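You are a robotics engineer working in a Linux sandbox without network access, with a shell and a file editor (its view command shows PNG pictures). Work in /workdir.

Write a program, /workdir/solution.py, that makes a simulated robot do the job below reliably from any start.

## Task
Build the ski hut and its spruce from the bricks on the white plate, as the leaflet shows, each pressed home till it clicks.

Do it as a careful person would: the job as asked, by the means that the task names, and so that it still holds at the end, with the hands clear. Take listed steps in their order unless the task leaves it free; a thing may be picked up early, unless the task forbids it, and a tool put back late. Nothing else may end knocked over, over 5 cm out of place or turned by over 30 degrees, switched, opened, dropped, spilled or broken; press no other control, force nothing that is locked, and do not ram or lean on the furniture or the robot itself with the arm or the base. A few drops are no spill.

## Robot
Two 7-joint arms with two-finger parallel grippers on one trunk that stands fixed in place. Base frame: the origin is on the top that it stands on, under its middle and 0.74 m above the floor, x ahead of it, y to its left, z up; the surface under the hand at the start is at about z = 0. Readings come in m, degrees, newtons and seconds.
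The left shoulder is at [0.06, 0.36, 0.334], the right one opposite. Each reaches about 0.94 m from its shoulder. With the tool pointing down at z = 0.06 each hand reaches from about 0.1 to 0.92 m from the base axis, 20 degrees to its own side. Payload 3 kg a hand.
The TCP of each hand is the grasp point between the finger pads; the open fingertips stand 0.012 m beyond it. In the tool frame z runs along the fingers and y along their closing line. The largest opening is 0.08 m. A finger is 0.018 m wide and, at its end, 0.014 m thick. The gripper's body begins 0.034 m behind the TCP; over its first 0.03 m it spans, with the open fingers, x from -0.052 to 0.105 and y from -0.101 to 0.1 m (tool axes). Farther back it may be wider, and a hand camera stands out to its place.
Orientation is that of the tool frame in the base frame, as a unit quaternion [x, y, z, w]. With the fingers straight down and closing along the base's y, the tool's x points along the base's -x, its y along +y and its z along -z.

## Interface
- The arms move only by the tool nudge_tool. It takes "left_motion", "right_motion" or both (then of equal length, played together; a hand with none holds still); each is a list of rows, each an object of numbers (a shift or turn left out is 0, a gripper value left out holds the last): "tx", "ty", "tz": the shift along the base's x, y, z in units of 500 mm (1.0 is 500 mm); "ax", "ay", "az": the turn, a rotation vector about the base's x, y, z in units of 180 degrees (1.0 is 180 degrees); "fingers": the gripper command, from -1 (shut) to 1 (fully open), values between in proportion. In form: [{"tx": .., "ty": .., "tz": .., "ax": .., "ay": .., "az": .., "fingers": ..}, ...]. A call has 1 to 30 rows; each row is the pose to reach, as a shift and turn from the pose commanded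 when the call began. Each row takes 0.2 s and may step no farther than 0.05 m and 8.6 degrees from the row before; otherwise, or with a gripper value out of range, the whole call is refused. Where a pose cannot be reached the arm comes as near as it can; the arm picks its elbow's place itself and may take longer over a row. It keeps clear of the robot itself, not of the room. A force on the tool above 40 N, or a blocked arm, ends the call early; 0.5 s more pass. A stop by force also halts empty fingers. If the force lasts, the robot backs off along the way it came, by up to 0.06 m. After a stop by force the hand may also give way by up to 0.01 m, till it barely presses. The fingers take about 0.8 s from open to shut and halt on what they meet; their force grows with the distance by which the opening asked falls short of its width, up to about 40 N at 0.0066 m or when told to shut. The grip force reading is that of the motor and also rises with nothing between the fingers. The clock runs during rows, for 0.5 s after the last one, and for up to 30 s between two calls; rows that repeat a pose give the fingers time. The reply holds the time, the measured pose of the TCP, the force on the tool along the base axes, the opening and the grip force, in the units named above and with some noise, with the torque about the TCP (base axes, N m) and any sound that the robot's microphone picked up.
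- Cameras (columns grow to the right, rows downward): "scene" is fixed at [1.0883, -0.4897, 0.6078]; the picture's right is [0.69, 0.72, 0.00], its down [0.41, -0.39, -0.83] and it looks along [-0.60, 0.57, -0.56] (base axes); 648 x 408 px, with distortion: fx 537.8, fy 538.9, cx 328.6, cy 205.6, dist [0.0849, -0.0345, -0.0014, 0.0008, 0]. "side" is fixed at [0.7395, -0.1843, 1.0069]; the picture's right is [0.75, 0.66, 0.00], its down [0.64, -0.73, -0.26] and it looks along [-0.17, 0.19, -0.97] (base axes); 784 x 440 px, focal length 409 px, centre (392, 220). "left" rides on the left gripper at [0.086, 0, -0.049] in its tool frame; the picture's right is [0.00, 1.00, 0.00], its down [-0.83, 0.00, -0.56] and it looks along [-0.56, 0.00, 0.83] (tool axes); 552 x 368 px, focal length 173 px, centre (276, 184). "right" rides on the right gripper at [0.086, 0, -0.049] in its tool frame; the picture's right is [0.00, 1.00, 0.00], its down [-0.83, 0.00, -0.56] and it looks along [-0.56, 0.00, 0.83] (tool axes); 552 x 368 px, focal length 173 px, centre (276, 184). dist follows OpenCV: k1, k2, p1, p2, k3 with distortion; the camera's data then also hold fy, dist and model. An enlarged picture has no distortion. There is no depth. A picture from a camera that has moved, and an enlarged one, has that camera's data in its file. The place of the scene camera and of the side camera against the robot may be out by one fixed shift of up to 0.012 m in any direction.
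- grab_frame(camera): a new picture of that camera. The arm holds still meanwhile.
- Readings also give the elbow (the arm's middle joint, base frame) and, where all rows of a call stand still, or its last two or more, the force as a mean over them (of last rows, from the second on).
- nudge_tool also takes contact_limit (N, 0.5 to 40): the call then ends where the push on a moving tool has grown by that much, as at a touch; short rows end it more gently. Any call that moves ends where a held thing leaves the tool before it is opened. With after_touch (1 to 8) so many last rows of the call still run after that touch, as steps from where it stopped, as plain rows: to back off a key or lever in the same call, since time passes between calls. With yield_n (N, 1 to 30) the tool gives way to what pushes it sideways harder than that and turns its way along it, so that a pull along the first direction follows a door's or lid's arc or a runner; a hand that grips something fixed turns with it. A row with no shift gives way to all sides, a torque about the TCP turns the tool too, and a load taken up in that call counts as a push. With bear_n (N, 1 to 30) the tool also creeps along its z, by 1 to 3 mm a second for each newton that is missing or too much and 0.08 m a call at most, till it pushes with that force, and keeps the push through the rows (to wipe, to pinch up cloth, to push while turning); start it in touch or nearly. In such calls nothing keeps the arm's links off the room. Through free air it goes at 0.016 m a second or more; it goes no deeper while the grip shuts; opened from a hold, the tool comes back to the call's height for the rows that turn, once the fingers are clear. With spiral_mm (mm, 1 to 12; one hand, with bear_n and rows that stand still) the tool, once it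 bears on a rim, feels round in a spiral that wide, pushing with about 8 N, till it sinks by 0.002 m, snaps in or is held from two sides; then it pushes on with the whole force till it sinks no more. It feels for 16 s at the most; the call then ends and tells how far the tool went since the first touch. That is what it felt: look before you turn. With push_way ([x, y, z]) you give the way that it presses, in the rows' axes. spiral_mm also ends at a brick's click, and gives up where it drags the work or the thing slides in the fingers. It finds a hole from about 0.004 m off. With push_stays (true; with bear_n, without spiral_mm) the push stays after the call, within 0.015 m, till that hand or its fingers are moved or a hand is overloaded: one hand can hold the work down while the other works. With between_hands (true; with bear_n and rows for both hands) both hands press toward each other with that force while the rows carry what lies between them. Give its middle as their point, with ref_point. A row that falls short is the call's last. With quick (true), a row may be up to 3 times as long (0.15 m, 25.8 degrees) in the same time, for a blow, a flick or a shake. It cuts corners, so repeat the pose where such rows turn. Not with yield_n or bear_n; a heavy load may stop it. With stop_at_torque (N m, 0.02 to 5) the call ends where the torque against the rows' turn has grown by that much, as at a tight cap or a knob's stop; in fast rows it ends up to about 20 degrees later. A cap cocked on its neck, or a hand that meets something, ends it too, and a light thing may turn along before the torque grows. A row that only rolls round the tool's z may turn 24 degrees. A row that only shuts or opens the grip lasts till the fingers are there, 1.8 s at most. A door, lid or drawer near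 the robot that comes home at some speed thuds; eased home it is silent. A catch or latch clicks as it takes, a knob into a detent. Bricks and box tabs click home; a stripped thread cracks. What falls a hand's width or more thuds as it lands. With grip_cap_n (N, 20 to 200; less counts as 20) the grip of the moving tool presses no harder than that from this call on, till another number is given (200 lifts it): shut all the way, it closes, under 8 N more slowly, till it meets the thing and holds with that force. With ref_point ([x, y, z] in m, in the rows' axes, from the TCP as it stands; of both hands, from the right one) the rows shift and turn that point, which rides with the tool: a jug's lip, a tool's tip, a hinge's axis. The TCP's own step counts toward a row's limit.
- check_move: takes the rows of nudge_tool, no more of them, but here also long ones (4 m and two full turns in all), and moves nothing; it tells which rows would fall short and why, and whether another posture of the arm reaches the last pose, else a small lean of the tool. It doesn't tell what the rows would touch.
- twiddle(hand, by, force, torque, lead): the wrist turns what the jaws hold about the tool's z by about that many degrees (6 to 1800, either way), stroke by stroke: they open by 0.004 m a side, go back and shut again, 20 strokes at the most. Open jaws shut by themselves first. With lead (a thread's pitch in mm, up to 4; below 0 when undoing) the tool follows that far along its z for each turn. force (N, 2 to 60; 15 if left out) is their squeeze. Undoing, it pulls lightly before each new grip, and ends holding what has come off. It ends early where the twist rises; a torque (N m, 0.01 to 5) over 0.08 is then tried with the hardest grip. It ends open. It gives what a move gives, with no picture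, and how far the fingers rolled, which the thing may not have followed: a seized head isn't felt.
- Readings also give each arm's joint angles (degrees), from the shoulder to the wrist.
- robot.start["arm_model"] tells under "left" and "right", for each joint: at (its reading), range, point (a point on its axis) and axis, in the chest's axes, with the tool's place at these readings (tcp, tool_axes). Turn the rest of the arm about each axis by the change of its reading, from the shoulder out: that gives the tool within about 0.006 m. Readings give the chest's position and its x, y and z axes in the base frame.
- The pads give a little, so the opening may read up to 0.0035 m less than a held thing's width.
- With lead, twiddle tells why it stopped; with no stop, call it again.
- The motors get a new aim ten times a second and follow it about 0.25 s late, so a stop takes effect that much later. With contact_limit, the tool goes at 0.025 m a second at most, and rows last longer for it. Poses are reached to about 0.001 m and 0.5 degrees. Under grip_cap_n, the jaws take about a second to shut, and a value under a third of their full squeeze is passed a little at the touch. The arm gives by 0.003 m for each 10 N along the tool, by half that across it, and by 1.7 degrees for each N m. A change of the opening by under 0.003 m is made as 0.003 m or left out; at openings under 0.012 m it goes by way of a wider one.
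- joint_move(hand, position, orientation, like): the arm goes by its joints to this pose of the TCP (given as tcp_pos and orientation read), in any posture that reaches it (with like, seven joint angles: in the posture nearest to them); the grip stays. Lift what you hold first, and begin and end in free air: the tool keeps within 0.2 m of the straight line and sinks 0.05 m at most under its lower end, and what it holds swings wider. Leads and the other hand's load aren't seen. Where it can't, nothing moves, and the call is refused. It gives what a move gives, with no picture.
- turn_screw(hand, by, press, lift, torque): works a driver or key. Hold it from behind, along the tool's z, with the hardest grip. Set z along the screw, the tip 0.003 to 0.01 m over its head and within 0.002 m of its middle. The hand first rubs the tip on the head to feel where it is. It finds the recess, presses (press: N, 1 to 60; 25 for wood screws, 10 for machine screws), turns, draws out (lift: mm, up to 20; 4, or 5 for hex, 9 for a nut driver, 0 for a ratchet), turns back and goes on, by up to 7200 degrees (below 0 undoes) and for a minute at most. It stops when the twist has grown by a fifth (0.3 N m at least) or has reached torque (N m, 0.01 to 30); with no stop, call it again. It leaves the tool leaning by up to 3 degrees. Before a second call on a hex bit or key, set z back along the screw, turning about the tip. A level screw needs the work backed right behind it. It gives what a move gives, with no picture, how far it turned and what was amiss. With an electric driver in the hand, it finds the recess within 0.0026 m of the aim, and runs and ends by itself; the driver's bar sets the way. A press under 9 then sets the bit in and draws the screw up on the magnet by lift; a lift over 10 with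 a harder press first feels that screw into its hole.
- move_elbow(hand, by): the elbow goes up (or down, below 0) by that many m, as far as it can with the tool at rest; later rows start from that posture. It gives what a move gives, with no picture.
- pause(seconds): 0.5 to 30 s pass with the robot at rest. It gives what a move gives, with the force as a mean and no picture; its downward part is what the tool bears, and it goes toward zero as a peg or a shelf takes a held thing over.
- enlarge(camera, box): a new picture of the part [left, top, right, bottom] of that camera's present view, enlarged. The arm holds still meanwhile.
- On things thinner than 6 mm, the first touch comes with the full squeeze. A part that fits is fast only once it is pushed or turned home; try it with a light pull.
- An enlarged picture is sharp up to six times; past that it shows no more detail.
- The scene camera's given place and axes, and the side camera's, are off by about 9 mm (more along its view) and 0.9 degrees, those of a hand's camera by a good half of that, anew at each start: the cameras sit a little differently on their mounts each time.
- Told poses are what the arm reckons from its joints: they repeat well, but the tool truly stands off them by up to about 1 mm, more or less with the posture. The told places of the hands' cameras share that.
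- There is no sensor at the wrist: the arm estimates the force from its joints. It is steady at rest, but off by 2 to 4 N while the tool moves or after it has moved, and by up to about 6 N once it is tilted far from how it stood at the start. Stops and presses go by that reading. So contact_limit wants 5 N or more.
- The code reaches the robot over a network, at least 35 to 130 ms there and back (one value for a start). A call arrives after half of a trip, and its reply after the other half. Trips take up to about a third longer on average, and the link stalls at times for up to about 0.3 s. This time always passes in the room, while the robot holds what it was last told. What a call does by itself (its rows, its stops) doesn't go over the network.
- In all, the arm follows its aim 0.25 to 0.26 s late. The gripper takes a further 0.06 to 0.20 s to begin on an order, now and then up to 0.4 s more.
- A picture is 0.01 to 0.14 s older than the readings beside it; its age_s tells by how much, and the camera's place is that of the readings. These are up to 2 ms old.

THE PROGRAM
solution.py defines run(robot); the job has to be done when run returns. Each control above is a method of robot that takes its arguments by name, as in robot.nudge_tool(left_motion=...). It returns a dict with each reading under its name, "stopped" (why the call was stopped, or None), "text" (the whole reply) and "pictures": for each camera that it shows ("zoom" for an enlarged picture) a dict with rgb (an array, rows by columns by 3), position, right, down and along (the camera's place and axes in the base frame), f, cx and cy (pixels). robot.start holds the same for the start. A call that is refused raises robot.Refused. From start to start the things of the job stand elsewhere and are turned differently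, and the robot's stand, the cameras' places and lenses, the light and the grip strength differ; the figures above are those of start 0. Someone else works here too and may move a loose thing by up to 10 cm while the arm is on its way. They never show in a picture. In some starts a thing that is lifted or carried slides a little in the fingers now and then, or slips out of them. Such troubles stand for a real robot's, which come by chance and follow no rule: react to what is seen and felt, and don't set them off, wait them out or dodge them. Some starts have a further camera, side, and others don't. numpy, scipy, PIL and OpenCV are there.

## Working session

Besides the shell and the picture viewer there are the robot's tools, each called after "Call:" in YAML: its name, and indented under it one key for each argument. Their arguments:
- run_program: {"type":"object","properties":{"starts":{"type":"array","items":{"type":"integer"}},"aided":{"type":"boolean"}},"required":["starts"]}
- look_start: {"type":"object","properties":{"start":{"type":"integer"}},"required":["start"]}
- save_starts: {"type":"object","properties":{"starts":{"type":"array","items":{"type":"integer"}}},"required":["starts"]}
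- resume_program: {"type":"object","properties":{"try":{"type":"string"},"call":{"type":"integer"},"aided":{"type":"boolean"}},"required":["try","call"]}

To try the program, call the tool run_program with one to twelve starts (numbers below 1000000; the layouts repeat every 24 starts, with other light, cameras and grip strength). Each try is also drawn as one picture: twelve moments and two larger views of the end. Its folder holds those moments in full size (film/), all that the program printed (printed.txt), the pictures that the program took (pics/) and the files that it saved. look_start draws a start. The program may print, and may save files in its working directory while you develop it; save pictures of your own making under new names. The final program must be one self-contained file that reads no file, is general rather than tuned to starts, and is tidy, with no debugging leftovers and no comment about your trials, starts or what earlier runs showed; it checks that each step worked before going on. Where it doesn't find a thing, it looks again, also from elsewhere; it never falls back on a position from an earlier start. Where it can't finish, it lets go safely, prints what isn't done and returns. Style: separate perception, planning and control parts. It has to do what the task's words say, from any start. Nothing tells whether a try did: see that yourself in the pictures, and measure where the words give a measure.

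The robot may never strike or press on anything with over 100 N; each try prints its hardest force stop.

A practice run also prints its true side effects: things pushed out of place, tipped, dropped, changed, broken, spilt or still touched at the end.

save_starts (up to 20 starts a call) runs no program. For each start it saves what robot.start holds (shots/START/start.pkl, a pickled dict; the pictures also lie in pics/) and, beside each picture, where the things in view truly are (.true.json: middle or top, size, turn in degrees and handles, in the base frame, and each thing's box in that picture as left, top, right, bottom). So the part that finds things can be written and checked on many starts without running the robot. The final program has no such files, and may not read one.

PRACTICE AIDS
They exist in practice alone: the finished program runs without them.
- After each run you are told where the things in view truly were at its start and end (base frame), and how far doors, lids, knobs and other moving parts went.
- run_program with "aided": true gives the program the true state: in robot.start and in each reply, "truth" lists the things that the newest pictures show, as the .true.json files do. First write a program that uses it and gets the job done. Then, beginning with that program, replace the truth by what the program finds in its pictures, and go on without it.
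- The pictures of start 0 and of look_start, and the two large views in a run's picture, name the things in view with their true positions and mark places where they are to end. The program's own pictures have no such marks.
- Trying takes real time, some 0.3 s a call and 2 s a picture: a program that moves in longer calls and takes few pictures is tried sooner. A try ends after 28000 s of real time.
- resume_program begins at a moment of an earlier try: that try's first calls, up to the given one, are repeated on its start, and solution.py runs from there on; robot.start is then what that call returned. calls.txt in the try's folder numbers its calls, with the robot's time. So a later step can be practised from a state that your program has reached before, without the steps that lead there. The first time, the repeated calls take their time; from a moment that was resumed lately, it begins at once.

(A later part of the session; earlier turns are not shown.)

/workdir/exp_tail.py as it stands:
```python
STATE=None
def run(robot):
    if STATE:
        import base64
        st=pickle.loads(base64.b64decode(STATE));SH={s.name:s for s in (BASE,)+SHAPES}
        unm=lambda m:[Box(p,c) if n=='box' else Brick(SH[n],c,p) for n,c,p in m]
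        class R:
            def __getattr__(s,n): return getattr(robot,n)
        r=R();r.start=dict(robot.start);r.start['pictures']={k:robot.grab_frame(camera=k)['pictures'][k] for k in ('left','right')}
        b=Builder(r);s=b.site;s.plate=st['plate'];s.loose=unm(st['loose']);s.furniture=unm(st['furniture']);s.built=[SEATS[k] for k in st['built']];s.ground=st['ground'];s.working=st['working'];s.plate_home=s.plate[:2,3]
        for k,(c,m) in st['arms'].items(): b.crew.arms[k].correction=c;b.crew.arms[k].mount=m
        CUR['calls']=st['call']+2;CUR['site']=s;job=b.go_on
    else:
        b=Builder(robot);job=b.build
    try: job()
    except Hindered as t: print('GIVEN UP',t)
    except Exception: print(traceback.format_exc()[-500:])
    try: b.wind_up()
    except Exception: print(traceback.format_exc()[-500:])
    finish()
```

Call:
run_program:
  starts: [25,26,34,35,36,40,43,46]
  aided: true

```text
start 25: the program ran to its end; ended at 1458 s after 1352 calls; force stops 1, the hardest at 40 N; side effects: none; picture: runs/026_start25/film.png
truly, at the start (base frame, m): white base plate middle [0.554, 0.019, 0.005], turned -61.0 degrees; brown two-by-four brick middle [0.888, 0.101, 0.012], turned 55.0 degrees; brown two-by-two brick middle [0.509, 0.146, 0.012], turned 27.0 degrees; yellow two-by-two brick middle [0.211, -0.187, 0.012], turned 142.0 degrees; brown two-by-four brick middle [0.176, 0.05, 0.012], turned 95.0 degrees; brown two-by-four brick middle [0.795, -0.008, 0.012], turned -175.0 degrees; red two-by-two sloped brick middle [0.411, 0.149, 0.012], turned -99.0 degrees; red two-by-two sloped brick middle [0.361, 0.123, 0.012], turned -177.0 degrees; red two-by-two sloped brick middle [0.372, -0.179, 0.012], turned 146.0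 degrees; red two-by-two sloped brick middle [0.476, -0.112, 0.012], turned 37.0 degrees; grey two-by-two brick middle [0.633, -0.152, 0.012], turned -72.0 degrees; white two-by-two building plate middle [0.605, 0.137, 0.005], turned 83.0 degrees; brown round brick middle [0.705, 0.055, 0.012], turned -103.0 degrees; green two-by-four brick middle [0.121, 0.213, 0.012], turned 57.0 degrees; green two-by-two sloped brick middle [0.285, 0.106, 0.012], turned -178.0 degrees; green two-by-two sloped brick middle [0.137, -0.04, 0.012], turned -146.0 degrees
truly, at the end (base frame, m): white base plate middle [0.556, 0.018, 0.005], turned -63.0 degrees; brown two-by-four brick middle [0.534, 0.06, 0.037], turned 27.0 degrees; brown two-by-two brick middle [0.52, 0.053, 0.018], turned -63.0 degrees; yellow two-by-two brick middle [0.534, 0.025, 0.018], turned 117.0 degrees; brown two-by-four brick middle [0.556, 0.053, 0.018], turned 117.0 degrees; brown two-by-four brick middle [0.549, 0.032, 0.037], turned -153.0 degrees; red two-by-two sloped brick middle [0.563, 0.039, 0.057], turned -63.0 degrees; red two-by-two sloped brick middle [0.52, 0.053, 0.057], turned 117.0 degrees; red two-by-two sloped brick middle [0.534, 0.025, 0.057], turned -63.0 degrees; red two-by-two sloped brick middle [0.548, 0.068, 0.057], turned 117.0 degrees; grey two-by-two brick middle [0.556, 0.053, 0.076], turned -63.0 degrees; white two-by-two building plate middle [0.527, 0.039, 0.069], turned -153.0 degrees; brown round brick middle [0.578, -0.025, 0.018], turned -153.0 degrees; green two-by-four brick middle [0.578, -0.025, 0.037], turned 27.0 degrees; green two-by-two sloped brick middle [0.564, -0.032, 0.057], turned -153.0 degrees; green two-by-two sloped brick middle [0.592, -0.018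, 0.056], turned 27.0 degrees
Setback: the brown 2x4 isn't where it was.
Setback: the brown 2x4 hasn't come along.
Setback: the plate isn't where it was.
Setback: the red slope has slipped out.
Setback: the red slope has slipped out.
The hut and the spruce are built.
real 2149 s, cpu 332 s, 276 views

start 26: the program ran to its end; ended at 1239 s after 1228 calls; force stops 1, the hardest at 40 N; side effects: none; picture: runs/026_start26/film.png
truly, at the start (base frame, m): white base plate middle [0.507, 0.014, 0.005], turned 174.0 degrees; brown two-by-four brick middle [0.712, 0.11, 0.012], turned 170.0 degrees; brown two-by-two brick middle [0.706, 0.014, 0.012], turned 141.0 degrees; yellow two-by-two brick middle [0.313, 0.071, 0.012], turned -84.0 degrees; brown two-by-four brick middle [0.046, 0.136, 0.012], turned 118.0 degrees; brown two-by-four brick middle [0.585, 0.112, 0.012], turned 9.0 degrees; red two-by-two sloped brick middle [0.292, -0.217, 0.012], turned -161.0 degrees; red two-by-two sloped brick middle [0.261, -0.103, 0.012], turned -15.0 degrees; red two-by-two sloped brick middle [0.395, -0.023, 0.012], turned 81.0 degrees; red two-by-two sloped brick middle [0.499, -0.121, 0.012], turned -159.0 degrees; grey two-by-two brick middle [0.665, -0.071, 0.012], turned 72.0 degrees; white two-by-two building plate middle [0.646, 0.018, 0.005], turned 23.0 degrees; brown round brick middle [0.505, 0.121, 0.012], turned -32.0 degrees; green two-by-four brick middle [0.142, 0.091, 0.012], turned -58.0 degrees; green two-by-two sloped brick middle [0.231, 0.199, 0.012], turned -60.0 degrees; green two-by-two sloped brick middle [0.378, 0.132, 0.012], turned -170.0 degrees
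truly, at the end (base frame, m): white base plate middle [0.509, 0.012, 0.005], turned 171.0 degrees; brown two-by-four brick middle [0.493, 0.015, 0.037], turned 81.0 degrees; brown two-by-two brick middle [0.459, 0.004, 0.018], turned 171.0 degrees; yellow two-by-two brick middle [0.491, -0.001, 0.018], turned -99.0 degrees; brown two-by-four brick middle [0.462, 0.019, 0.037], turned 81.0 degrees; brown two-by-four brick middle [0.48, 0.033, 0.018], turned -9.0 degrees; red two-by-two sloped brick middle [0.464, 0.035, 0.057], turned 172.0 degrees; red two-by-two sloped brick middle [0.496, 0.03, 0.057], turned -9.0 degrees; red two-by-two sloped brick middle [0.491, -0.001, 0.057], turned -9.0 degrees; red two-by-two sloped brick middle [0.459, 0.003, 0.057], turned 172.0 degrees; grey two-by-two brick middle [0.48, 0.033, 0.076], turned 81.0 degrees; white two-by-two building plate middle [0.475, 0.001, 0.069], turned -9.0 degrees; brown round brick middle [0.557, 0.005, 0.018], turned -99.0 degrees; green two-by-four brick middle [0.557, 0.005, 0.037], turned -99.0 degrees; green two-by-two sloped brick middle [0.559, 0.021, 0.057], turned 82.0 degrees; green two-by-two sloped brick middle [0.554, -0.011, 0.057], turned -99.0 degrees
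Setback: the plate isn't where it was.
Setback: the brown 2x4 has slipped out.
Setback: the right arm can't go on along its way.
Setback: the red slope has slipped out.
Setback: the green 2x2 hasn't come along.
The hut and the spruce are built.
real 1898 s, cpu 295 s, 271 views

start 34: the program ran to its end; ended at 1050 s after 1148 calls; force stops 1, the hardest at 40 N; side effects: none; picture: runs/026_start34/film.png
truly, at the start (base frame, m): white base plate middle [0.415, 0.086, 0.005], turned 87.0 degrees; brown two-by-four brick middle [0.673, 0.099, 0.012], turned 141.0 degrees; brown two-by-two brick middle [0.783, 0.246, 0.012], turned -154.0 degrees; yellow two-by-two brick middle [0.173, -0.132, 0.012], turned 88.0 degrees; brown two-by-four brick middle [0.164, 0.115, 0.012], turned 89.0 degrees; brown two-by-four brick middle [0.816, -0.069, 0.012], turned 109.0 degrees; red two-by-two sloped brick middle [0.393, -0.076, 0.012], turned -36.0 degrees; red two-by-two sloped brick middle [0.525, 0.109, 0.012], turned -105.0 degrees; red two-by-two sloped brick middle [0.629, -0.041, 0.012], turned -122.0 degrees; red two-by-two sloped brick middle [0.505, 0.19, 0.012], turned -170.0 degrees; grey two-by-two brick middle [0.652, 0.03, 0.012], turned -167.0 degrees; white two-by-two building plate middle [0.755, 0.128, 0.005], turned 140.0 degrees; brown round brick middle [0.771, 0.052, 0.012], turned 111.0 degrees; green two-by-four brick middle [0.472, -0.167, 0.012], turned -151.0 degrees; green two-by-two sloped brick middle [0.252, -0.098, 0.012], turned 88.0 degrees; green two-by-two sloped brick middle [0.306, 0.136, 0.012], turned -160.0 degrees
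truly, at the end (base frame, m): white base plate middle [0.418, 0.088, 0.005], turned 87.0 degrees; brown two-by-four brick middle [0.436, 0.119, 0.018], turned 87.0 degrees; brown two-by-two brick middle [0.405, 0.137, 0.018], turned 177.0 degrees; yellow two-by-two brick middle [0.403, 0.105, 0.018], turned 87.0 degrees; brown two-by-four brick middle [0.419, 0.104, 0.037], turned 177.0 degrees; brown two-by-four brick middle [0.421, 0.136, 0.037], turned 177.0 degrees; red two-by-two sloped brick middle [0.435, 0.103, 0.057], turned -93.0 degrees; red two-by-two sloped brick middle [0.437, 0.135, 0.057], turned 87.0 degrees; red two-by-two sloped brick middle [0.403, 0.105, 0.057], turned -93.0 degrees; red two-by-two sloped brick middle [0.405, 0.137, 0.057], turned 87.0 degrees; grey two-by-two brick middle [0.436, 0.119, 0.076], turned 177.0 degrees; white two-by-two building plate middle [0.404, 0.121, 0.069], turned 177.0 degrees; brown round brick middle [0.415, 0.04, 0.018], turned 177.0 degrees; green two-by-four brick middle [0.415, 0.04, 0.037], turned 177.0 degrees; green two-by-two sloped brick middle [0.431, 0.039, 0.057], turned -3.0 degrees; green two-by-two sloped brick middle [0.399, 0.041, 0.057], turned 177.0 degrees
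Setback: the plate isn't where it was.
Setback: the plate isn't where it was.
Setback: the red slope isn't where it was.
Setback: the white flat 2x2 isn't where it was.
Setback: the green 2x4 has slipped out.
Setback: the green 2x4 has slipped out.
The hut and the spruce are built.
real 1694 s, cpu 220 s, 262 views

start 35: the program ran to its end; ended at 1176 s after 1230 calls; force stops 0; side effects: none; picture: runs/026_start35/film.png
truly, at the start (base frame, m): white base plate middle [0.49, 0.141, 0.005], turned 94.0 degrees; brown two-by-four brick middle [0.536, 0.021, 0.012], turned 157.0 degrees; brown two-by-two brick middle [0.595, 0.098, 0.012], turned 174.0 degrees; yellow two-by-two brick middle [0.28, 0.078, 0.012], turned 106.0 degrees; brown two-by-four brick middle [0.115, -0.081, 0.012], turned 18.0 degrees; brown two-by-four brick middle [0.697, -0.051, 0.012], turned -121.0 degrees; red two-by-two sloped brick middle [0.185, 0.166, 0.012], turned 141.0 degrees; red two-by-two sloped brick middle [0.247, 0.135, 0.012], turned -170.0 degrees; red two-by-two sloped brick middle [0.628, -0.136, 0.012], turned -102.0 degrees; red two-by-two sloped brick middle [0.407, -0.095, 0.012], turned -131.0 degrees; grey two-by-two brick middle [0.774, 0.056, 0.012], turned -89.0 degrees; white two-by-two building plate middle [0.633, -0.012, 0.005], turned 90.0 degrees; brown round brick middle [0.798, -0.216, 0.012], turned 176.0 degrees; green two-by-four brick middle [0.111, 0.166, 0.012], turned 1.0 degrees; green two-by-two sloped brick middle [0.374, 0.057, 0.012], turned -49.0 degrees; green two-by-two sloped brick middle [0.329, -0.002, 0.012], turned 40.0 degrees
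truly, at the end (base frame, m): white base plate middle [0.496, 0.111, 0.005], turned 95.0 degrees; brown two-by-four brick middle [0.494, 0.127, 0.037], turned -176.0 degrees; brown two-by-two brick middle [0.476, 0.158, 0.018], turned -175.0 degrees; yellow two-by-two brick middle [0.478, 0.126, 0.018], turned -85.0 degrees; brown two-by-four brick middle [0.492, 0.159, 0.037], turned 5.0 degrees; brown two-by-four brick middle [0.509, 0.144, 0.018], turned -85.0 degrees; red two-by-two sloped brick middle [0.508, 0.16, 0.057], turned 95.0 degrees; red two-by-two sloped brick middle [0.478, 0.126, 0.057], turned -85.0 degrees; red two-by-two sloped brick middle [0.51, 0.128, 0.057], turned -85.0 degrees; red two-by-two sloped brick middle [0.476, 0.158, 0.057], turned 95.0 degrees; grey two-by-two brick middle [0.509, 0.144, 0.076], turned -85.0 degrees; white two-by-two building plate middle [0.477, 0.142, 0.069], turned 95.0 degrees; brown round brick middle [0.499, 0.063, 0.018], turned -176.0 degrees; green two-by-four brick middle [0.499, 0.063, 0.037], turned 4.0 degrees; green two-by-two sloped brick middle [0.483, 0.062, 0.056], turned -176.0 degrees; green two-by-two sloped brick middle [0.515, 0.064, 0.057], turned 5.0 degrees
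Setback: the yellow 2x2 has slipped out.
Setback: the yellow 2x2 has slipped out.
Setback: the plate isn't where it was.
Setback: the plate isn't where it was.
Setback: the right arm was stopped: stopped in row 6 (right hand): the held thing left the tool; the commanded pose is now the measured one.
The hut and the spruce are built.
real 1877 s, cpu 272 s, 251 views

start 36: the program ran to its end; ended at 1071 s after 1105 calls; force stops 1, the hardest at 43 N; side effects: none; picture: runs/026_start36/film.png
truly, at the start (base frame, m): white base plate middle [0.442, -0.12, 0.005], turned -75.0 degrees; brown two-by-four brick middle [0.558, -0.128, 0.012], turned -9.0 degrees; brown two-by-two brick middle [0.613, 0.05, 0.012], turned -136.0 degrees; yellow two-by-two brick middle [0.484, 0.051, 0.012], turned 61.0 degrees; brown two-by-four brick middle [0.273, 0.151, 0.012], turned 114.0 degrees; brown two-by-four brick middle [0.602, -0.033, 0.012], turned -79.0 degrees; red two-by-two sloped brick middle [0.379, 0.011, 0.012], turned 155.0 degrees; red two-by-two sloped brick middle [0.547, 0.047, 0.012], turned -27.0 degrees; red two-by-two sloped brick middle [0.192, 0.303, 0.012], turned -121.0 degrees; red two-by-two sloped brick middle [0.795, -0.102, 0.012], turned 79.0 degrees; grey two-by-two brick middle [0.643, -0.149, 0.012], turned -102.0 degrees; white two-by-two building plate middle [0.665, 0.111, 0.005], turned 32.0 degrees; brown round brick middle [0.819, 0.196, 0.012], turned 174.0 degrees; green two-by-four brick middle [0.167, 0.012, 0.012], turned 38.0 degrees; green two-by-two sloped brick middle [0.245, -0.117, 0.012], turned 29.0 degrees; green two-by-two sloped brick middle [0.56, 0.158, 0.012], turned 14.0 degrees
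truly, at the end (base frame, m): white base plate middle [0.447, -0.117, 0.005], turned -75.0 degrees; brown two-by-four brick middle [0.46, -0.164, 0.037], turned 15.0 degrees; brown two-by-two brick middle [0.475, -0.159, 0.018], turned -165.0 degrees; yellow two-by-two brick middle [0.467, -0.128, 0.018], turned 16.0 degrees; brown two-by-four brick middle [0.451, -0.133, 0.037], turned -164.0 degrees; brown two-by-four brick middle [0.44, -0.152, 0.018], turned -75.0 degrees; red two-by-two sloped brick middle [0.436, -0.137, 0.057], turned 106.0 degrees; red two-by-two sloped brick middle [0.444, -0.168, 0.057], turned -75.0 degrees; red two-by-two sloped brick middle [0.475, -0.159, 0.057], turned -75.0 degrees; red two-by-two sloped brick middle [0.467, -0.128, 0.057], turned 106.0 degrees; grey two-by-two brick middle [0.44, -0.152, 0.076], turned -74.0 degrees; white two-by-two building plate middle [0.471, -0.144, 0.07], turned 16.0 degrees; brown round brick middle [0.434, -0.071, 0.018], turned -165.0 degrees; green two-by-four brick middle [0.434, -0.071, 0.037], turned 15.0 degrees; green two-by-two sloped brick middle [0.45, -0.067, 0.057], turned 15.0 degrees; green two-by-two sloped brick middle [0.419, -0.075, 0.057], turned -165.0 degrees
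Setback: the plate isn't where it was.
Setback: the brown 2x2 has slipped out.
Setback: the brown 2x2 has slipped out.
Setback: the yellow 2x2 isn't where it was.
Setback: the red slope hasn't come along.
The hut and the spruce are built.
real 1675 s, cpu 215 s, 245 views

start 40: the program ran to its end; ended at 1306 s after 1307 calls; force stops 1, the hardest at 51 N; side effects: none; picture: runs/026_start40/film.png
truly, at the start (base frame, m): white base plate middle [0.428, 0.148, 0.005], turned -162.0 degrees; brown two-by-four brick middle [0.807, 0.208, 0.012], turned 34.0 degrees; brown two-by-two brick middle [0.375, 0.033, 0.012], turned 78.0 degrees; yellow two-by-two brick middle [0.508, -0.003, 0.012], turned 25.0 degrees; brown two-by-four brick middle [0.458, -0.238, 0.012], turned -16.0 degrees; brown two-by-four brick middle [0.59, 0.041, 0.012], turned -25.0 degrees; red two-by-two sloped brick middle [0.171, 0.237, 0.012], turned 89.0 degrees; red two-by-two sloped brick middle [0.664, -0.044, 0.012], turned -114.0 degrees; red two-by-two sloped brick middle [0.263, 0.231, 0.012], turned 180.0 degrees; red two-by-two sloped brick middle [0.711, 0.014, 0.012], turned -154.0 degrees; grey two-by-two brick middle [0.868, 0.099, 0.012], turned 122.0 degrees; white two-by-two building plate middle [0.679, 0.148, 0.005], turned -169.0 degrees; brown round brick middle [0.738, 0.139, 0.012], turned -137.0 degrees; green two-by-four brick middle [0.111, 0.133, 0.012], turned -129.0 degrees; green two-by-two sloped brick middle [0.237, -0.016, 0.012], turned 71.0 degrees; green two-by-two sloped brick middle [0.297, 0.155, 0.012], turned -57.0 degrees
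truly, at the end (base frame, m): white base plate middle [0.434, 0.113, 0.005], turned -162.0 degrees; brown two-by-four brick middle [0.449, 0.118, 0.037], turned 109.0 degrees; brown two-by-two brick middle [0.474, 0.144, 0.018], turned 108.0 degrees; yellow two-by-two brick middle [0.444, 0.134, 0.018], turned 19.0 degrees; brown two-by-four brick middle [0.479, 0.129, 0.037], turned -72.0 degrees; brown two-by-four brick middle [0.469, 0.108, 0.018], turned 18.0 degrees; red two-by-two sloped brick middle [0.474, 0.144, 0.057], turned 19.0 degrees; red two-by-two sloped brick middle [0.484, 0.113, 0.057], turned 18.0 degrees; red two-by-two sloped brick middle [0.444, 0.134, 0.057], turned -161.0 degrees; red two-by-two sloped brick middle [0.454, 0.103, 0.057], turned -162.0 degrees; grey two-by-two brick middle [0.469, 0.108, 0.076], turned -162.0 degrees; white two-by-two building plate middle [0.459, 0.139, 0.07], turned 19.0 degrees; brown round brick middle [0.388, 0.098, 0.018], turned -162.0 degrees; green two-by-four brick middle [0.388, 0.098, 0.037], turned 108.0 degrees; green two-by-two sloped brick middle [0.383, 0.113, 0.057], turned 108.0 degrees; green two-by-two sloped brick middle [0.393, 0.083, 0.057], turned -72.0 degrees
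Setback: the brown 2x4 has slipped out.
Setback: the left arm was stopped: stopped in row 1 (left hand): the force on the tool changed by as much as was asked; the commanded pose now lies on the row's line, as far along as the tool got.
Setback: the brown 2x4 has slipped out.
Setback: the brown 2x4 isn't where it was.
Setback: the plate isn't where it was.
Setback: the plate isn't where it was.
The hut and the spruce are built.
real 2110 s, cpu 391 s, 269 views

start 43: the program ran to its end; ended at 1053 s after 1137 calls; force stops 1, the hardest at 40 N; side effects: none; picture: runs/026_start43/film.png
truly, at the start (base frame, m): white base plate middle [0.67, 0.045, 0.005], turned 173.0 degrees; brown two-by-four brick middle [0.612, -0.088, 0.012], turned 63.0 degrees; brown two-by-two brick middle [0.612, 0.164, 0.012], turned -52.0 degrees; yellow two-by-two brick middle [0.06, 0.082, 0.012], turned 138.0 degrees; brown two-by-four brick middle [0.185, 0.06, 0.012], turned -21.0 degrees; brown two-by-four brick middle [0.796, -0.056, 0.012], turned -147.0 degrees; red two-by-two sloped brick middle [0.344, -0.178, 0.012], turned 35.0 degrees; red two-by-two sloped brick middle [0.149, 0.264, 0.012], turned 131.0 degrees; red two-by-two sloped brick middle [0.343, -0.03, 0.012], turned 105.0 degrees; red two-by-two sloped brick middle [0.405, 0.079, 0.012], turned 121.0 degrees; grey two-by-two brick middle [0.854, 0.055, 0.012], turned -145.0 degrees; white two-by-two building plate middle [0.797, 0.189, 0.005], turned 117.0 degrees; brown round brick middle [0.417, -0.101, 0.012], turned 107.0 degrees; green two-by-four brick middle [0.296, 0.106, 0.012], turned 17.0 degrees; green two-by-two sloped brick middle [0.313, -0.086, 0.012], turned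 -82.0 degrees; green two-by-two sloped brick middle [0.484, 0.102, 0.012], turned -158.0 degrees
truly, at the end (base frame, m): white base plate middle [0.677, 0.048, 0.005], turned 172.0 degrees; brown two-by-four brick middle [0.648, 0.068, 0.018], turned -8.0 degrees; brown two-by-two brick middle [0.628, 0.038, 0.018], turned -98.0 degrees; yellow two-by-two brick middle [0.659, 0.034, 0.018], turned 172.0 degrees; brown two-by-four brick middle [0.63, 0.054, 0.037], turned -98.0 degrees; brown two-by-four brick middle [0.662, 0.05, 0.037], turned -98.0 degrees; red two-by-two sloped brick middle [0.659, 0.034, 0.057], turned -8.0 degrees; red two-by-two sloped brick middle [0.628, 0.038, 0.057], turned 172.0 degrees; red two-by-two sloped brick middle [0.664, 0.066, 0.057], turned -8.0 degrees; red two-by-two sloped brick middle [0.632, 0.07, 0.057], turned 172.0 degrees; grey two-by-two brick middle [0.648, 0.068, 0.076], turned 172.0 degrees; white two-by-two building plate middle [0.644, 0.036, 0.069], turned -8.0 degrees; brown round brick middle [0.725, 0.041, 0.018], turned 82.0 degrees; green two-by-four brick middle [0.725, 0.041, 0.037], turned 82.0 degrees; green two-by-two sloped brick middle [0.727, 0.057, 0.057], turned 82.0 degrees; green two-by-two sloped brick middle [0.723, 0.025, 0.057], turned -98.0 degrees
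A lookout is passed over: the right arm fell short by 7 mm.
Setback: the yellow 2x2 has slipped out.
Setback: the yellow 2x2 has slipped out.
Setback: the plate isn't where it was.
Setback: the red slope hasn't come along.
The hut and the spruce are built.
real 1665 s, cpu 194 s, 248 views

start 46: the program ran to its end; ended at 1219 s after 1201 calls; force stops 0; side effects: none; picture: runs/026_start46/film.png
truly, at the start (base frame, m): white base plate middle [0.564, 0.117, 0.005], turned 81.0 degrees; brown two-by-four brick middle [0.847, -0.144, 0.012], turned 28.0 degrees; brown two-by-two brick middle [0.847, 0.018, 0.012], turned -66.0 degrees; yellow two-by-two brick middle [0.396, 0.089, 0.012], turned 136.0 degrees; brown two-by-four brick middle [0.457, 0.163, 0.012], turned -177.0 degrees; brown two-by-four brick middle [0.676, -0.058, 0.012], turned 83.0 degrees; red two-by-two sloped brick middle [0.384, -0.015, 0.012], turned 86.0 degrees; red two-by-two sloped brick middle [0.211, -0.007, 0.012], turned -66.0 degrees; red two-by-two sloped brick middle [0.138, 0.138, 0.012], turned -133.0 degrees; red two-by-two sloped brick middle [0.806, 0.079, 0.012], turned 57.0 degrees; grey two-by-two brick middle [0.529, -0.02, 0.012], turned 160.0 degrees; white two-by-two building plate middle [0.717, 0.106, 0.005], turned -64.0 degrees; brown round brick middle [0.605, -0.072, 0.012], turned -128.0 degrees; green two-by-four brick middle [0.433, -0.121, 0.012], turned -24.0 degrees; green two-by-two sloped brick middle [0.354, 0.175, 0.012], turned -80.0 degrees; green two-by-two sloped brick middle [0.461, -0.004, 0.012], turned -103.0 degrees
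truly, at the end (base frame, m): white base plate middle [0.564, 0.083, 0.005], turned 80.0 degrees; brown two-by-four brick middle [0.585, 0.111, 0.018], turned 80.0 degrees; brown two-by-two brick middle [0.556, 0.133, 0.018], turned -100.0 degrees; yellow two-by-two brick middle [0.551, 0.101, 0.018], turned 170.0 degrees; brown two-by-four brick middle [0.572, 0.13, 0.037], turned 170.0 degrees; brown two-by-four brick middle [0.567, 0.098, 0.037], turned -10.0 degrees; red two-by-two sloped brick middle [0.588, 0.127, 0.057], turned 80.0 degrees; red two-by-two sloped brick middle [0.582, 0.096, 0.057], turned -100.0 degrees; red two-by-two sloped brick middle [0.551, 0.101, 0.057], turned -100.0 degrees; red two-by-two sloped brick middle [0.556, 0.133, 0.057], turned 80.0 degrees; grey two-by-two brick middle [0.585, 0.111, 0.076], turned 80.0 degrees; white two-by-two building plate middle [0.554, 0.117, 0.069], turned -10.0 degrees; brown round brick middle [0.556, 0.035, 0.018], turned -100.0 degrees; green two-by-four brick middle [0.556, 0.035, 0.037], turned -10.0 degrees; green two-by-two sloped brick middle [0.571, 0.032, 0.057], turned -10.0 degrees; green two-by-two sloped brick middle [0.54, 0.038, 0.057], turned 170.0 degrees
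Setback: the brown 2x4 has been moved.
Setback: the right arm was stopped: stopped in row 5 (right hand): the held thing left the tool; the commanded pose is now the measured one.
Setback: the brown 2x4 has slipped out.
Setback: the brown 2x4 has slipped out.
Setback: there is no room round the brown 2x4.
Setback: the plate isn't where it was.
Setback: the plate isn't where it was.
Setback: the green slope isn't where it was.
The hut and the spruce are built.
real 1990 s, cpu 355 s, 266 views
```

```bash
cd /workdir && cp -r src v/src_026; for s in 25 26 34 36 40 43; do echo == $s; grep -v "held\|locate\|identify\|off seat\|travel" runs/026_start$s/notes.txt | grep -B2 -A1 "!!.*passed its limit" | sed 's/(the readings.*)//; s/grasp (.*) //' | cut -c1-150; done; for s in 35 46; do echo == $s;  grep -v "locate\|identify\|off seat" runs/026_start$s/notes.txt | grep -B4 "!!.*left the tool" | sed 's/ q \[.*//' | cut -c1-170; done
```

```text
== 25
 339.0 v91 fingers 0.0 0.0 18.3 (874.30 104.90 71.50 | -179.76 -42.22 -15.62)
 345.3 v91 press None -4.9/1 -5.1/3 -5.1/6 -5.1/8
 348.0 v91 !! nudge_tool stopped in row 10 (left hand): the force on the tool passed its limit at 40 N ; the commanded pose is now the measured one []
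 348.0 v91 HINDERED the left arm was stopped: stopped in row 10 (left hand): the force on the tool passed its limit at 40 N ; the commanded pose is no
== 26
1175.0 v258 fingers 0.0 0.0 21.3 (137.10 225.40 69.00 | 179.72 -55.11 120.30)
1180.1 v258 press None -3.0/2 -3.2/6 -3.4/10
1182.4 v258 !! nudge_tool stopped in row 8 (right hand): the force on the tool passed its limit at 40 N ; the commanded pose is now the measured one [
1182.4 v258 HINDERED the right arm was stopped: stopped in row 8 (right hand): the force on the tool passed its limit at 40 N ; the commanded pose is 
== 34
 524.5 v144 PLAN red slope [0.504 0.191] right relay to [0.54 0.07]  SLIDE room 17 9 cpu 3.1
 536.0 v149 fingers 0.0 0.0 18.3 (513.00 192.30 70.80 | 179.92 -0.24 -90.00)
 539.2 v149 !! nudge_tool stopped in row 2 (right hand): the force on the tool passed its limit at 40 N ; the commanded pose is now the measured one [
 539.2 v149 press None -2.9/-0
== 36
 659.5 v163 fingers 0.08 0.08 0.0 (177.40 263.60 69.50 | 179.79 -55.12 135.14)
 665.5 v163 press None -4.8/1 -6.1/4 -6.7/6 -6.6/11
 667.2 v163 !! nudge_tool stopped in row 5 (right hand): the force on the tool passed its limit at 43 N ; the commanded pose is now the measured one [
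 667.2 v163 HINDERED the right arm was stopped: stopped in row 5 (right hand): the force on the tool passed its limit at 43 N ; the commanded pose is 
== 40
 142.9 v38 fingers 0.0 0.0 21.7 (412.70 143.70 85.30 | -180.00 0.00 -120.10)
 152.7 v38 press None -5.0/0 -7.1/-0 -8.7/0 -11.4/0 -12.7/1 -13.6/3 -13.6/9
 154.6 v38 !! nudge_tool stopped in row 5 (left hand): the force on the tool passed its limit at 51 N ; the commanded pose is now the measured one []
 154.6 v38 HINDERED the left arm was stopped: stopped in row 5 (left hand): the force on the tool passed its limit at 51 N ; the commanded pose is now
== 43
 653.9 v170 fingers 0.0 0.0 22.4 (153.80 238.20 70.10 | -179.68 -54.98 89.56)
 657.8 v170 press None -3.8/6 -3.9/13
 660.7 v170 !! nudge_tool stopped in row 12 (left hand): the force on the tool passed its limit at 40 N ; the commanded pose is now the measured one [
 660.7 v170 HINDERED the left arm was stopped: stopped in row 12 (left hand): the force on the tool passed its limit at 40 N ; the commanded pose is n
== 35
 721.7 v160 PLAN red slope [ 0.416 -0.   ] right seat 7 grasp (-4.50 0.00 22.70 | 180.00 0.00 180.00) hover  room 22 0 cpu 2.0
 731.5 v160 travel left [0.4  0.48 0.42] 0
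 739.6 v160 travel right [0.421 0.    0.083] -173
 744.7 v163 fingers 0 0.0307 34.9 (420.20 -0.20 22.60 | 179.88 -0.11 6.88)
 749.1 v163 !! nudge_tool stopped in row 6 (right hand): the held thing left the tool; the commanded pose is now the measured one []
== 46
 218.5 v58 STATE 3 call 167
 218.5 v58 PLAN brown 2x4 [0.733 0.015] right seat 0 grasp (0.00 -0.00 19.60 | 180.00 0.00 -0.00)   room 46 3 cpu 3.6
 225.2 v58 travel right [0.733 0.015 0.08 ] 84
 230.0 v61 fingers 0 0.0307 32.9 (733.00 14.90 19.20 | 179.93 -0.25 -96.16)
 233.2 v61 !! nudge_tool stopped in row 5 (right hand): the held thing left the tool; the commanded pose is now the measured one []
```

```bash
cd /workdir && for s in 25 34 36 40 46; do echo == $s; grep -v "held\|locate\|off seat\|travel\|STATE" runs/026_start$s/notes.txt | grep -B3 "HINDERED.*\(isn't where it was\|no room\|row 1 \)" | grep -v "^--" | sed 's/(the readings.*)//; s/grasp (.*) //' | awk '{a[NR]=$0} /HINDERED/ && !/plate isn/ {for(i=NR-3;i<=NR;i++) print a[i]; print "-"}' | cut -c1-150; done
```

```text
== 25
 133.2 v45 identify [0.175 0.051] None  cpu 0.3
 133.2 v45 identify [0.175 0.051] None  cpu 0.3
 133.2 v45 recognise [[0.175, 0.051, 0.012]] None  cpu 5.0
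 133.2 v45 HINDERED the brown 2x4 isn't where it was
-
== 34
 547.2 v150 identify [0.539 0.066] None  cpu 0.5
 547.2 v150 identify [0.539 0.066] None  cpu 0.4
 547.2 v150 recognise [[0.539, 0.066, 0.012]] None  cpu 3.7
 547.2 v150 HINDERED the red slope isn't where it was
-
 669.5 v180 identify [0.755 0.128] None  cpu 0.5
 669.5 v180 identify [0.755 0.128] None  cpu 0.5
 669.5 v180 recognise [[0.755, 0.128, 0.005]] None  cpu 2.3
 669.5 v180 HINDERED the white flat 2x2 isn't where it was
-
== 36
 363.4 v102 identify [0.484 0.051] None  cpu 0.4
 363.4 v102 identify [0.484 0.051] None  cpu 0.3
 363.4 v102 recognise [[0.484, 0.051, 0.012]] None  cpu 2.0
 363.4 v102 HINDERED the yellow 2x2 isn't where it was
-
== 40
 258.7 v63 identify [ 0.458 -0.239] brown 2x4 (458.82 -238.33 0.00 | 0.00 0.00 164.07) cpu 0.3
 263.2 v64 fingers 0 0.0308 30.0 (458.70 -238.60 19.20 | -179.89 0.02 163.90)
 271.9 v65 !! nudge_tool stopped in row 1 (left hand): the force on the tool changed by as much as was asked; the commanded pose now lies on the row's
 271.9 v65 HINDERED the left arm was stopped: stopped in row 1 (left hand): the force on the tool changed by as much as was asked; the commanded pose 
-
 316.2 v73 identify [ 0.415 -0.427] None  cpu 0.3
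 316.2 v74 identify [ 0.379 -0.42 ] None  cpu 0.3
 316.2 v74 recognise [[0.379, -0.42, 0.04]] None  cpu 4.9
 316.2 v74 HINDERED the brown 2x4 isn't where it was
-
== 46
 449.4 v110 PLAN brown 2x4 [0.618 0.086] left relay to [ 0.66 -0.  ]   room 4 14 cpu 7.2
 472.8 v112 identify [0.63  0.084] None  cpu 0.4
 472.8 v112 recognise [[0.63, 0.084, 0.013]] brown 2x4 (616.16 86.40 15.70 | -90.06 0.03 -101.20) lean 90 e 134 cpu 6.0
 472.8 v112 HINDERED there is no room round the brown 2x4
-
1100.6 v240 identify [0.354 0.025] None  cpu 0.5
1100.6 v240 identify [0.354 0.025] None  cpu 0.6
1100.6 v240 recognise [[0.354, 0.025, 0.012]] None  cpu 3.7
1100.6 v240 HINDERED the green slope isn't where it was
-
```

```bash
cd /workdir && awk '$1>120 && $1<345' runs/026_start40/notes.txt | grep -v "identify.*None\|STATE\|recognise.*None" | sed 's/ q \[.*//; s/(the readings.*)//' | cut -c1-175
```

```text
 141.6 v37 travel left [0.413 0.144 0.085] 60
 141.6 v38 locate white base plate 1 (428.44 148.84 -0.16 | -0.08 -0.11 -162.07) q 0.85 (0.81 0.90)
 142.9 v38 fingers 0.0 0.0 21.7 (412.70 143.70 85.30 | -180.00 0.00 -120.10)
 152.7 v38 press None -5.0/0 -7.1/-0 -8.7/0 -11.4/0 -12.7/1 -13.6/3 -13.6/9
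 154.6 v38 !! nudge_tool stopped in row 5 (left hand): the force on the tool passed its limit at 51 N ; the commanded pose is now the measured one []
 154.6 v38 HINDERED the left arm was stopped: stopped in row 5 (left hand): the force on the tool passed its limit at 51 N ; the commanded pose is now the measured one
 160.1 v40 locate white base plate 1 (434.59 118.78 0.47 | 0.02 -0.00 -161.86) q 0.26 (0.29 0.22)
 160.1 v41 locate white base plate 1 (510.71 143.90 -0.10 | -0.02 -0.15 -161.81) q 0.87 (0.77 0.97)
 160.1 v41 locate white base plate 1 (510.71 143.90 -0.10 | 0.02 0.15 18.19) q 0.87 (0.77 0.97)
 160.1 v41 locate white base plate 1 (507.78 143.79 0.19 | 0.01 -0.01 24.50) q 0.18 (0.15 0.21)
 160.1 v41 locate white base plate 1 (508.91 140.59 -0.16 | 0.01 0.01 -168.31) q 0.17 (0.12 0.21)
 160.1 v42 PLAN shunt left (495.51 138.90 25.50 | -180.00 0.00 -120.00) (413.26 113.76 25.50 | -180.00 0.00 -120.00) cpu 50.8
 194.2 v42 travel left [0.496 0.139 0.085] 60
 194.2 v43 locate white base plate 1 (511.82 143.89 0.04 | -0.07 -0.15 -161.70) q 0.81 (0.72 0.90)
 195.4 v43 fingers 0.0 0.0 22.4 (495.70 138.90 85.20 | -179.90 -0.06 -120.25)
 200.3 v43 press None -3.2/6 -3.2/11
 208.1 v45 locate white base plate 1 (429.25 119.22 0.42 | 0.01 -0.08 -161.35) q 0.91 (0.83 0.99)
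 208.1 v46 PLAN brown 2x4 [0.589 0.041] left seat 0 grasp (-0.00 0.00 19.60 | 180.00 0.00 180.00)   room 33 3 cpu 4.0
 222.6 v46 travel left [0.589 0.041 0.08 ] 155
 222.6 v48 identify [0.589 0.041] brown 2x4 (590.19 41.74 0.00 | 0.00 0.00 155.04) cpu 0.3
 227.5 v49 fingers 0 0.0308 29.7 (590.60 41.90 19.40 | -179.58 0.21 -24.96)
 231.2 v49 fingers 0.0408 0.0409 0.1 (485.10 102.20 62.30 | 179.85 -0.33 11.14)
 232.4 v49 fingers 0 0.0 18.8 (485.10 102.20 62.30 | 179.85 -0.33 11.14)
 232.4 v49 SABOTAGE brown 2x4 (485.10 102.20 62.30 | 179.85 -0.33 11.14)
 234.2 v49 travel left [0.465 0.114 0.059] -161
 234.2 v49 HINDERED the brown 2x4 has slipped out
 235.0 v49 fingers 0 0.0 18.9 (465.10 114.60 59.40 | -179.98 0.11 18.76)
 237.0 v51 locate white base plate 1 (429.64 118.15 0.44 | 0.01 -0.01 -161.35) q 0.64 (0.56 0.72)
 237.0 v61 recognise [[0.393, -0.414, 0.01]] brown 2x4 (390.14 -423.36 39.61 | -88.93 85.72 74.20) lean 90 e 18 cpu 6.2
 237.0 v61 PLAN brown 2x4 [ 0.458 -0.239] left seat 0 grasp (0.00 -0.00 19.60 | 180.00 0.00 -0.00)   room 118 3 cpu 4.3
 258.7 v61 travel left [ 0.458 -0.239  0.08 ] -16
 258.7 v63 identify [ 0.458 -0.239] brown 2x4 (458.82 -238.33 0.00 | 0.00 0.00 164.07) cpu 0.3
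 263.2 v64 fingers 0 0.0308 30.0 (458.70 -238.60 19.20 | -179.89 0.02 163.90)
 269.4 v64 travel left [0.465 0.113 0.108] 19
 269.4 v65   held brown 2x4 (-0.52 -0.10 19.55 | 179.89 -0.29 -0.16) q 0.68
 269.4 v65 locate white base plate 1 (430.28 119.06 0.21 | -0.01 -0.01 -161.31) q 0.73 (0.59 0.87)
 269.4 v65     off seat (-0.11 0.71 82.45 | -0.20 0.42 0.23)
 271.9 v65 !! nudge_tool stopped in row 1 (left hand): the force on the tool changed by as much as was asked; the commanded pose now lies on the row's line, as far along as th
 271.9 v65 HINDERED the left arm was stopped: stopped in row 1 (left hand): the force on the tool changed by as much as was asked; the commanded pose now lies on the row's lin
 272.7 v65 fingers 0 0.0308 30.1 (464.20 111.20 53.40 | -179.70 -0.28 -161.25)
 275.9 v65 fingers 0.0408 0.0409 0.0 (531.50 86.20 108.50 | -179.85 -0.49 -161.36)
 277.1 v65 fingers 0 0.0 19.2 (531.50 86.20 108.40 | -179.85 -0.49 -161.36)
 277.1 v65 SABOTAGE brown 2x4 (531.50 86.20 108.40 | -179.85 -0.49 -161.36)
 281.0 v65 travel left [0.6   0.06  0.108] 19
 285.8 v65 HINDERED the brown 2x4 has slipped out
 286.5 v65 fingers 0 0.0 19.0 (600.50 60.10 20.50 | -179.87 0.09 -161.36)
 289.7 v71 recognise [[0.54, 0.036, 0.01]] brown 2x4 (516.07 37.44 23.18 | -177.59 -3.69 -10.37) lean 176 e 158 cpu 5.4
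 289.7 v71 STRAY brown 2x4 (390.14 -423.36 39.61 | -88.93 85.72 74.20) take (379.66 -420.42 42.61 | -174.78 -34.89 -19.87) put (450.13 -329.98 26.77 | -180.00 25.00 73.12) (45
 289.7 v71 PLAN brown 2x4 [ 0.39  -0.423] left relay to [ 0.45 -0.33] grasp (-3.00 0.00 10.89 | -180.00 54.92 -180.00)   room 12 125 cpu 7.6
 316.2 v71 travel left [ 0.362 -0.417  0.1  ] 163
 316.2 v74 HINDERED the brown 2x4 isn't where it was
 330.8 v74 travel left [0.62 0.06 0.38] -25
 330.8 v76 locate white base plate 1 (431.30 118.05 -0.13 | -0.00 0.03 -161.42) q 0.66 (0.56 0.76)
 330.8 v80 recognise [[0.454, 0.088, 0.021], [0.396, 0.08, 0.021], [0.411, 0.084, 0.021], [0.427, 0.086, 0.021]] brown 2x4 (487.07 100.11 9.76 | -0.81 -0.38 13.96) lean 1 e 91
 330.8 v80 STRAY brown 2x4 (487.07 100.11 9.76 | -0.81 -0.38 13.96) take (486.94 100.33 26.65 | -179.14 -20.00 -166.34) put (420.13 -89.98 17.10 | -180.00 -20.00 -166.05) (420
 330.8 v80 PLAN brown 2x4 [0.487 0.1  ] left relay to [ 0.42 -0.09] grasp (0.04 -0.00 16.89 | 180.00 -20.38 180.00)   room 2 30 cpu 7.7
```

```bash
cd /workdir && ls && wc -l src/*.py && cat build.sh
```

```text
build.sh
dev.py
dev_log.py
dv.py
e1.py
ed.py
exp_a.py
exp_common.py
exp_sab.py
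exp_tail.py
geo.py
lib0.py
mont.py
nt.sh
pics
resume.py
runs
shots
solution.py
src
start0
t_blob.py
t_cal.py
t_cases.py
t_chk.py
t_chk2.py
t_chk3.py
t_chk4.py
t_dbg.py
t_dbg2.py
t_dims.py
t_fp.py
t_hard.py
t_hard2.py
t_map.py
t_marg.py
t_miss.py
t_ov.py
t_plan.py
t_press.py
t_reg.py
t_right.py
t_room.py
t_stray.py
t_tilt.py
t_truth.py
t_v.py
tr.py
v
   131 src/a_head.py
   204 src/b_parts.py
   288 src/c1_view.py
   124 src/c2_room.py
   268 src/c3_bricks.py
   142 src/d_kin.py
   485 src/e_plan.py
   125 src/f_site.py
   159 src/g_arm.py
   225 src/h_job.py
   283 src/i_build.py
   115 src/j_run.py
  2549 total
cd /workdir; cat src/*.py dev_log.py exp_tail.py > solution.py; python -c "import solution"
```

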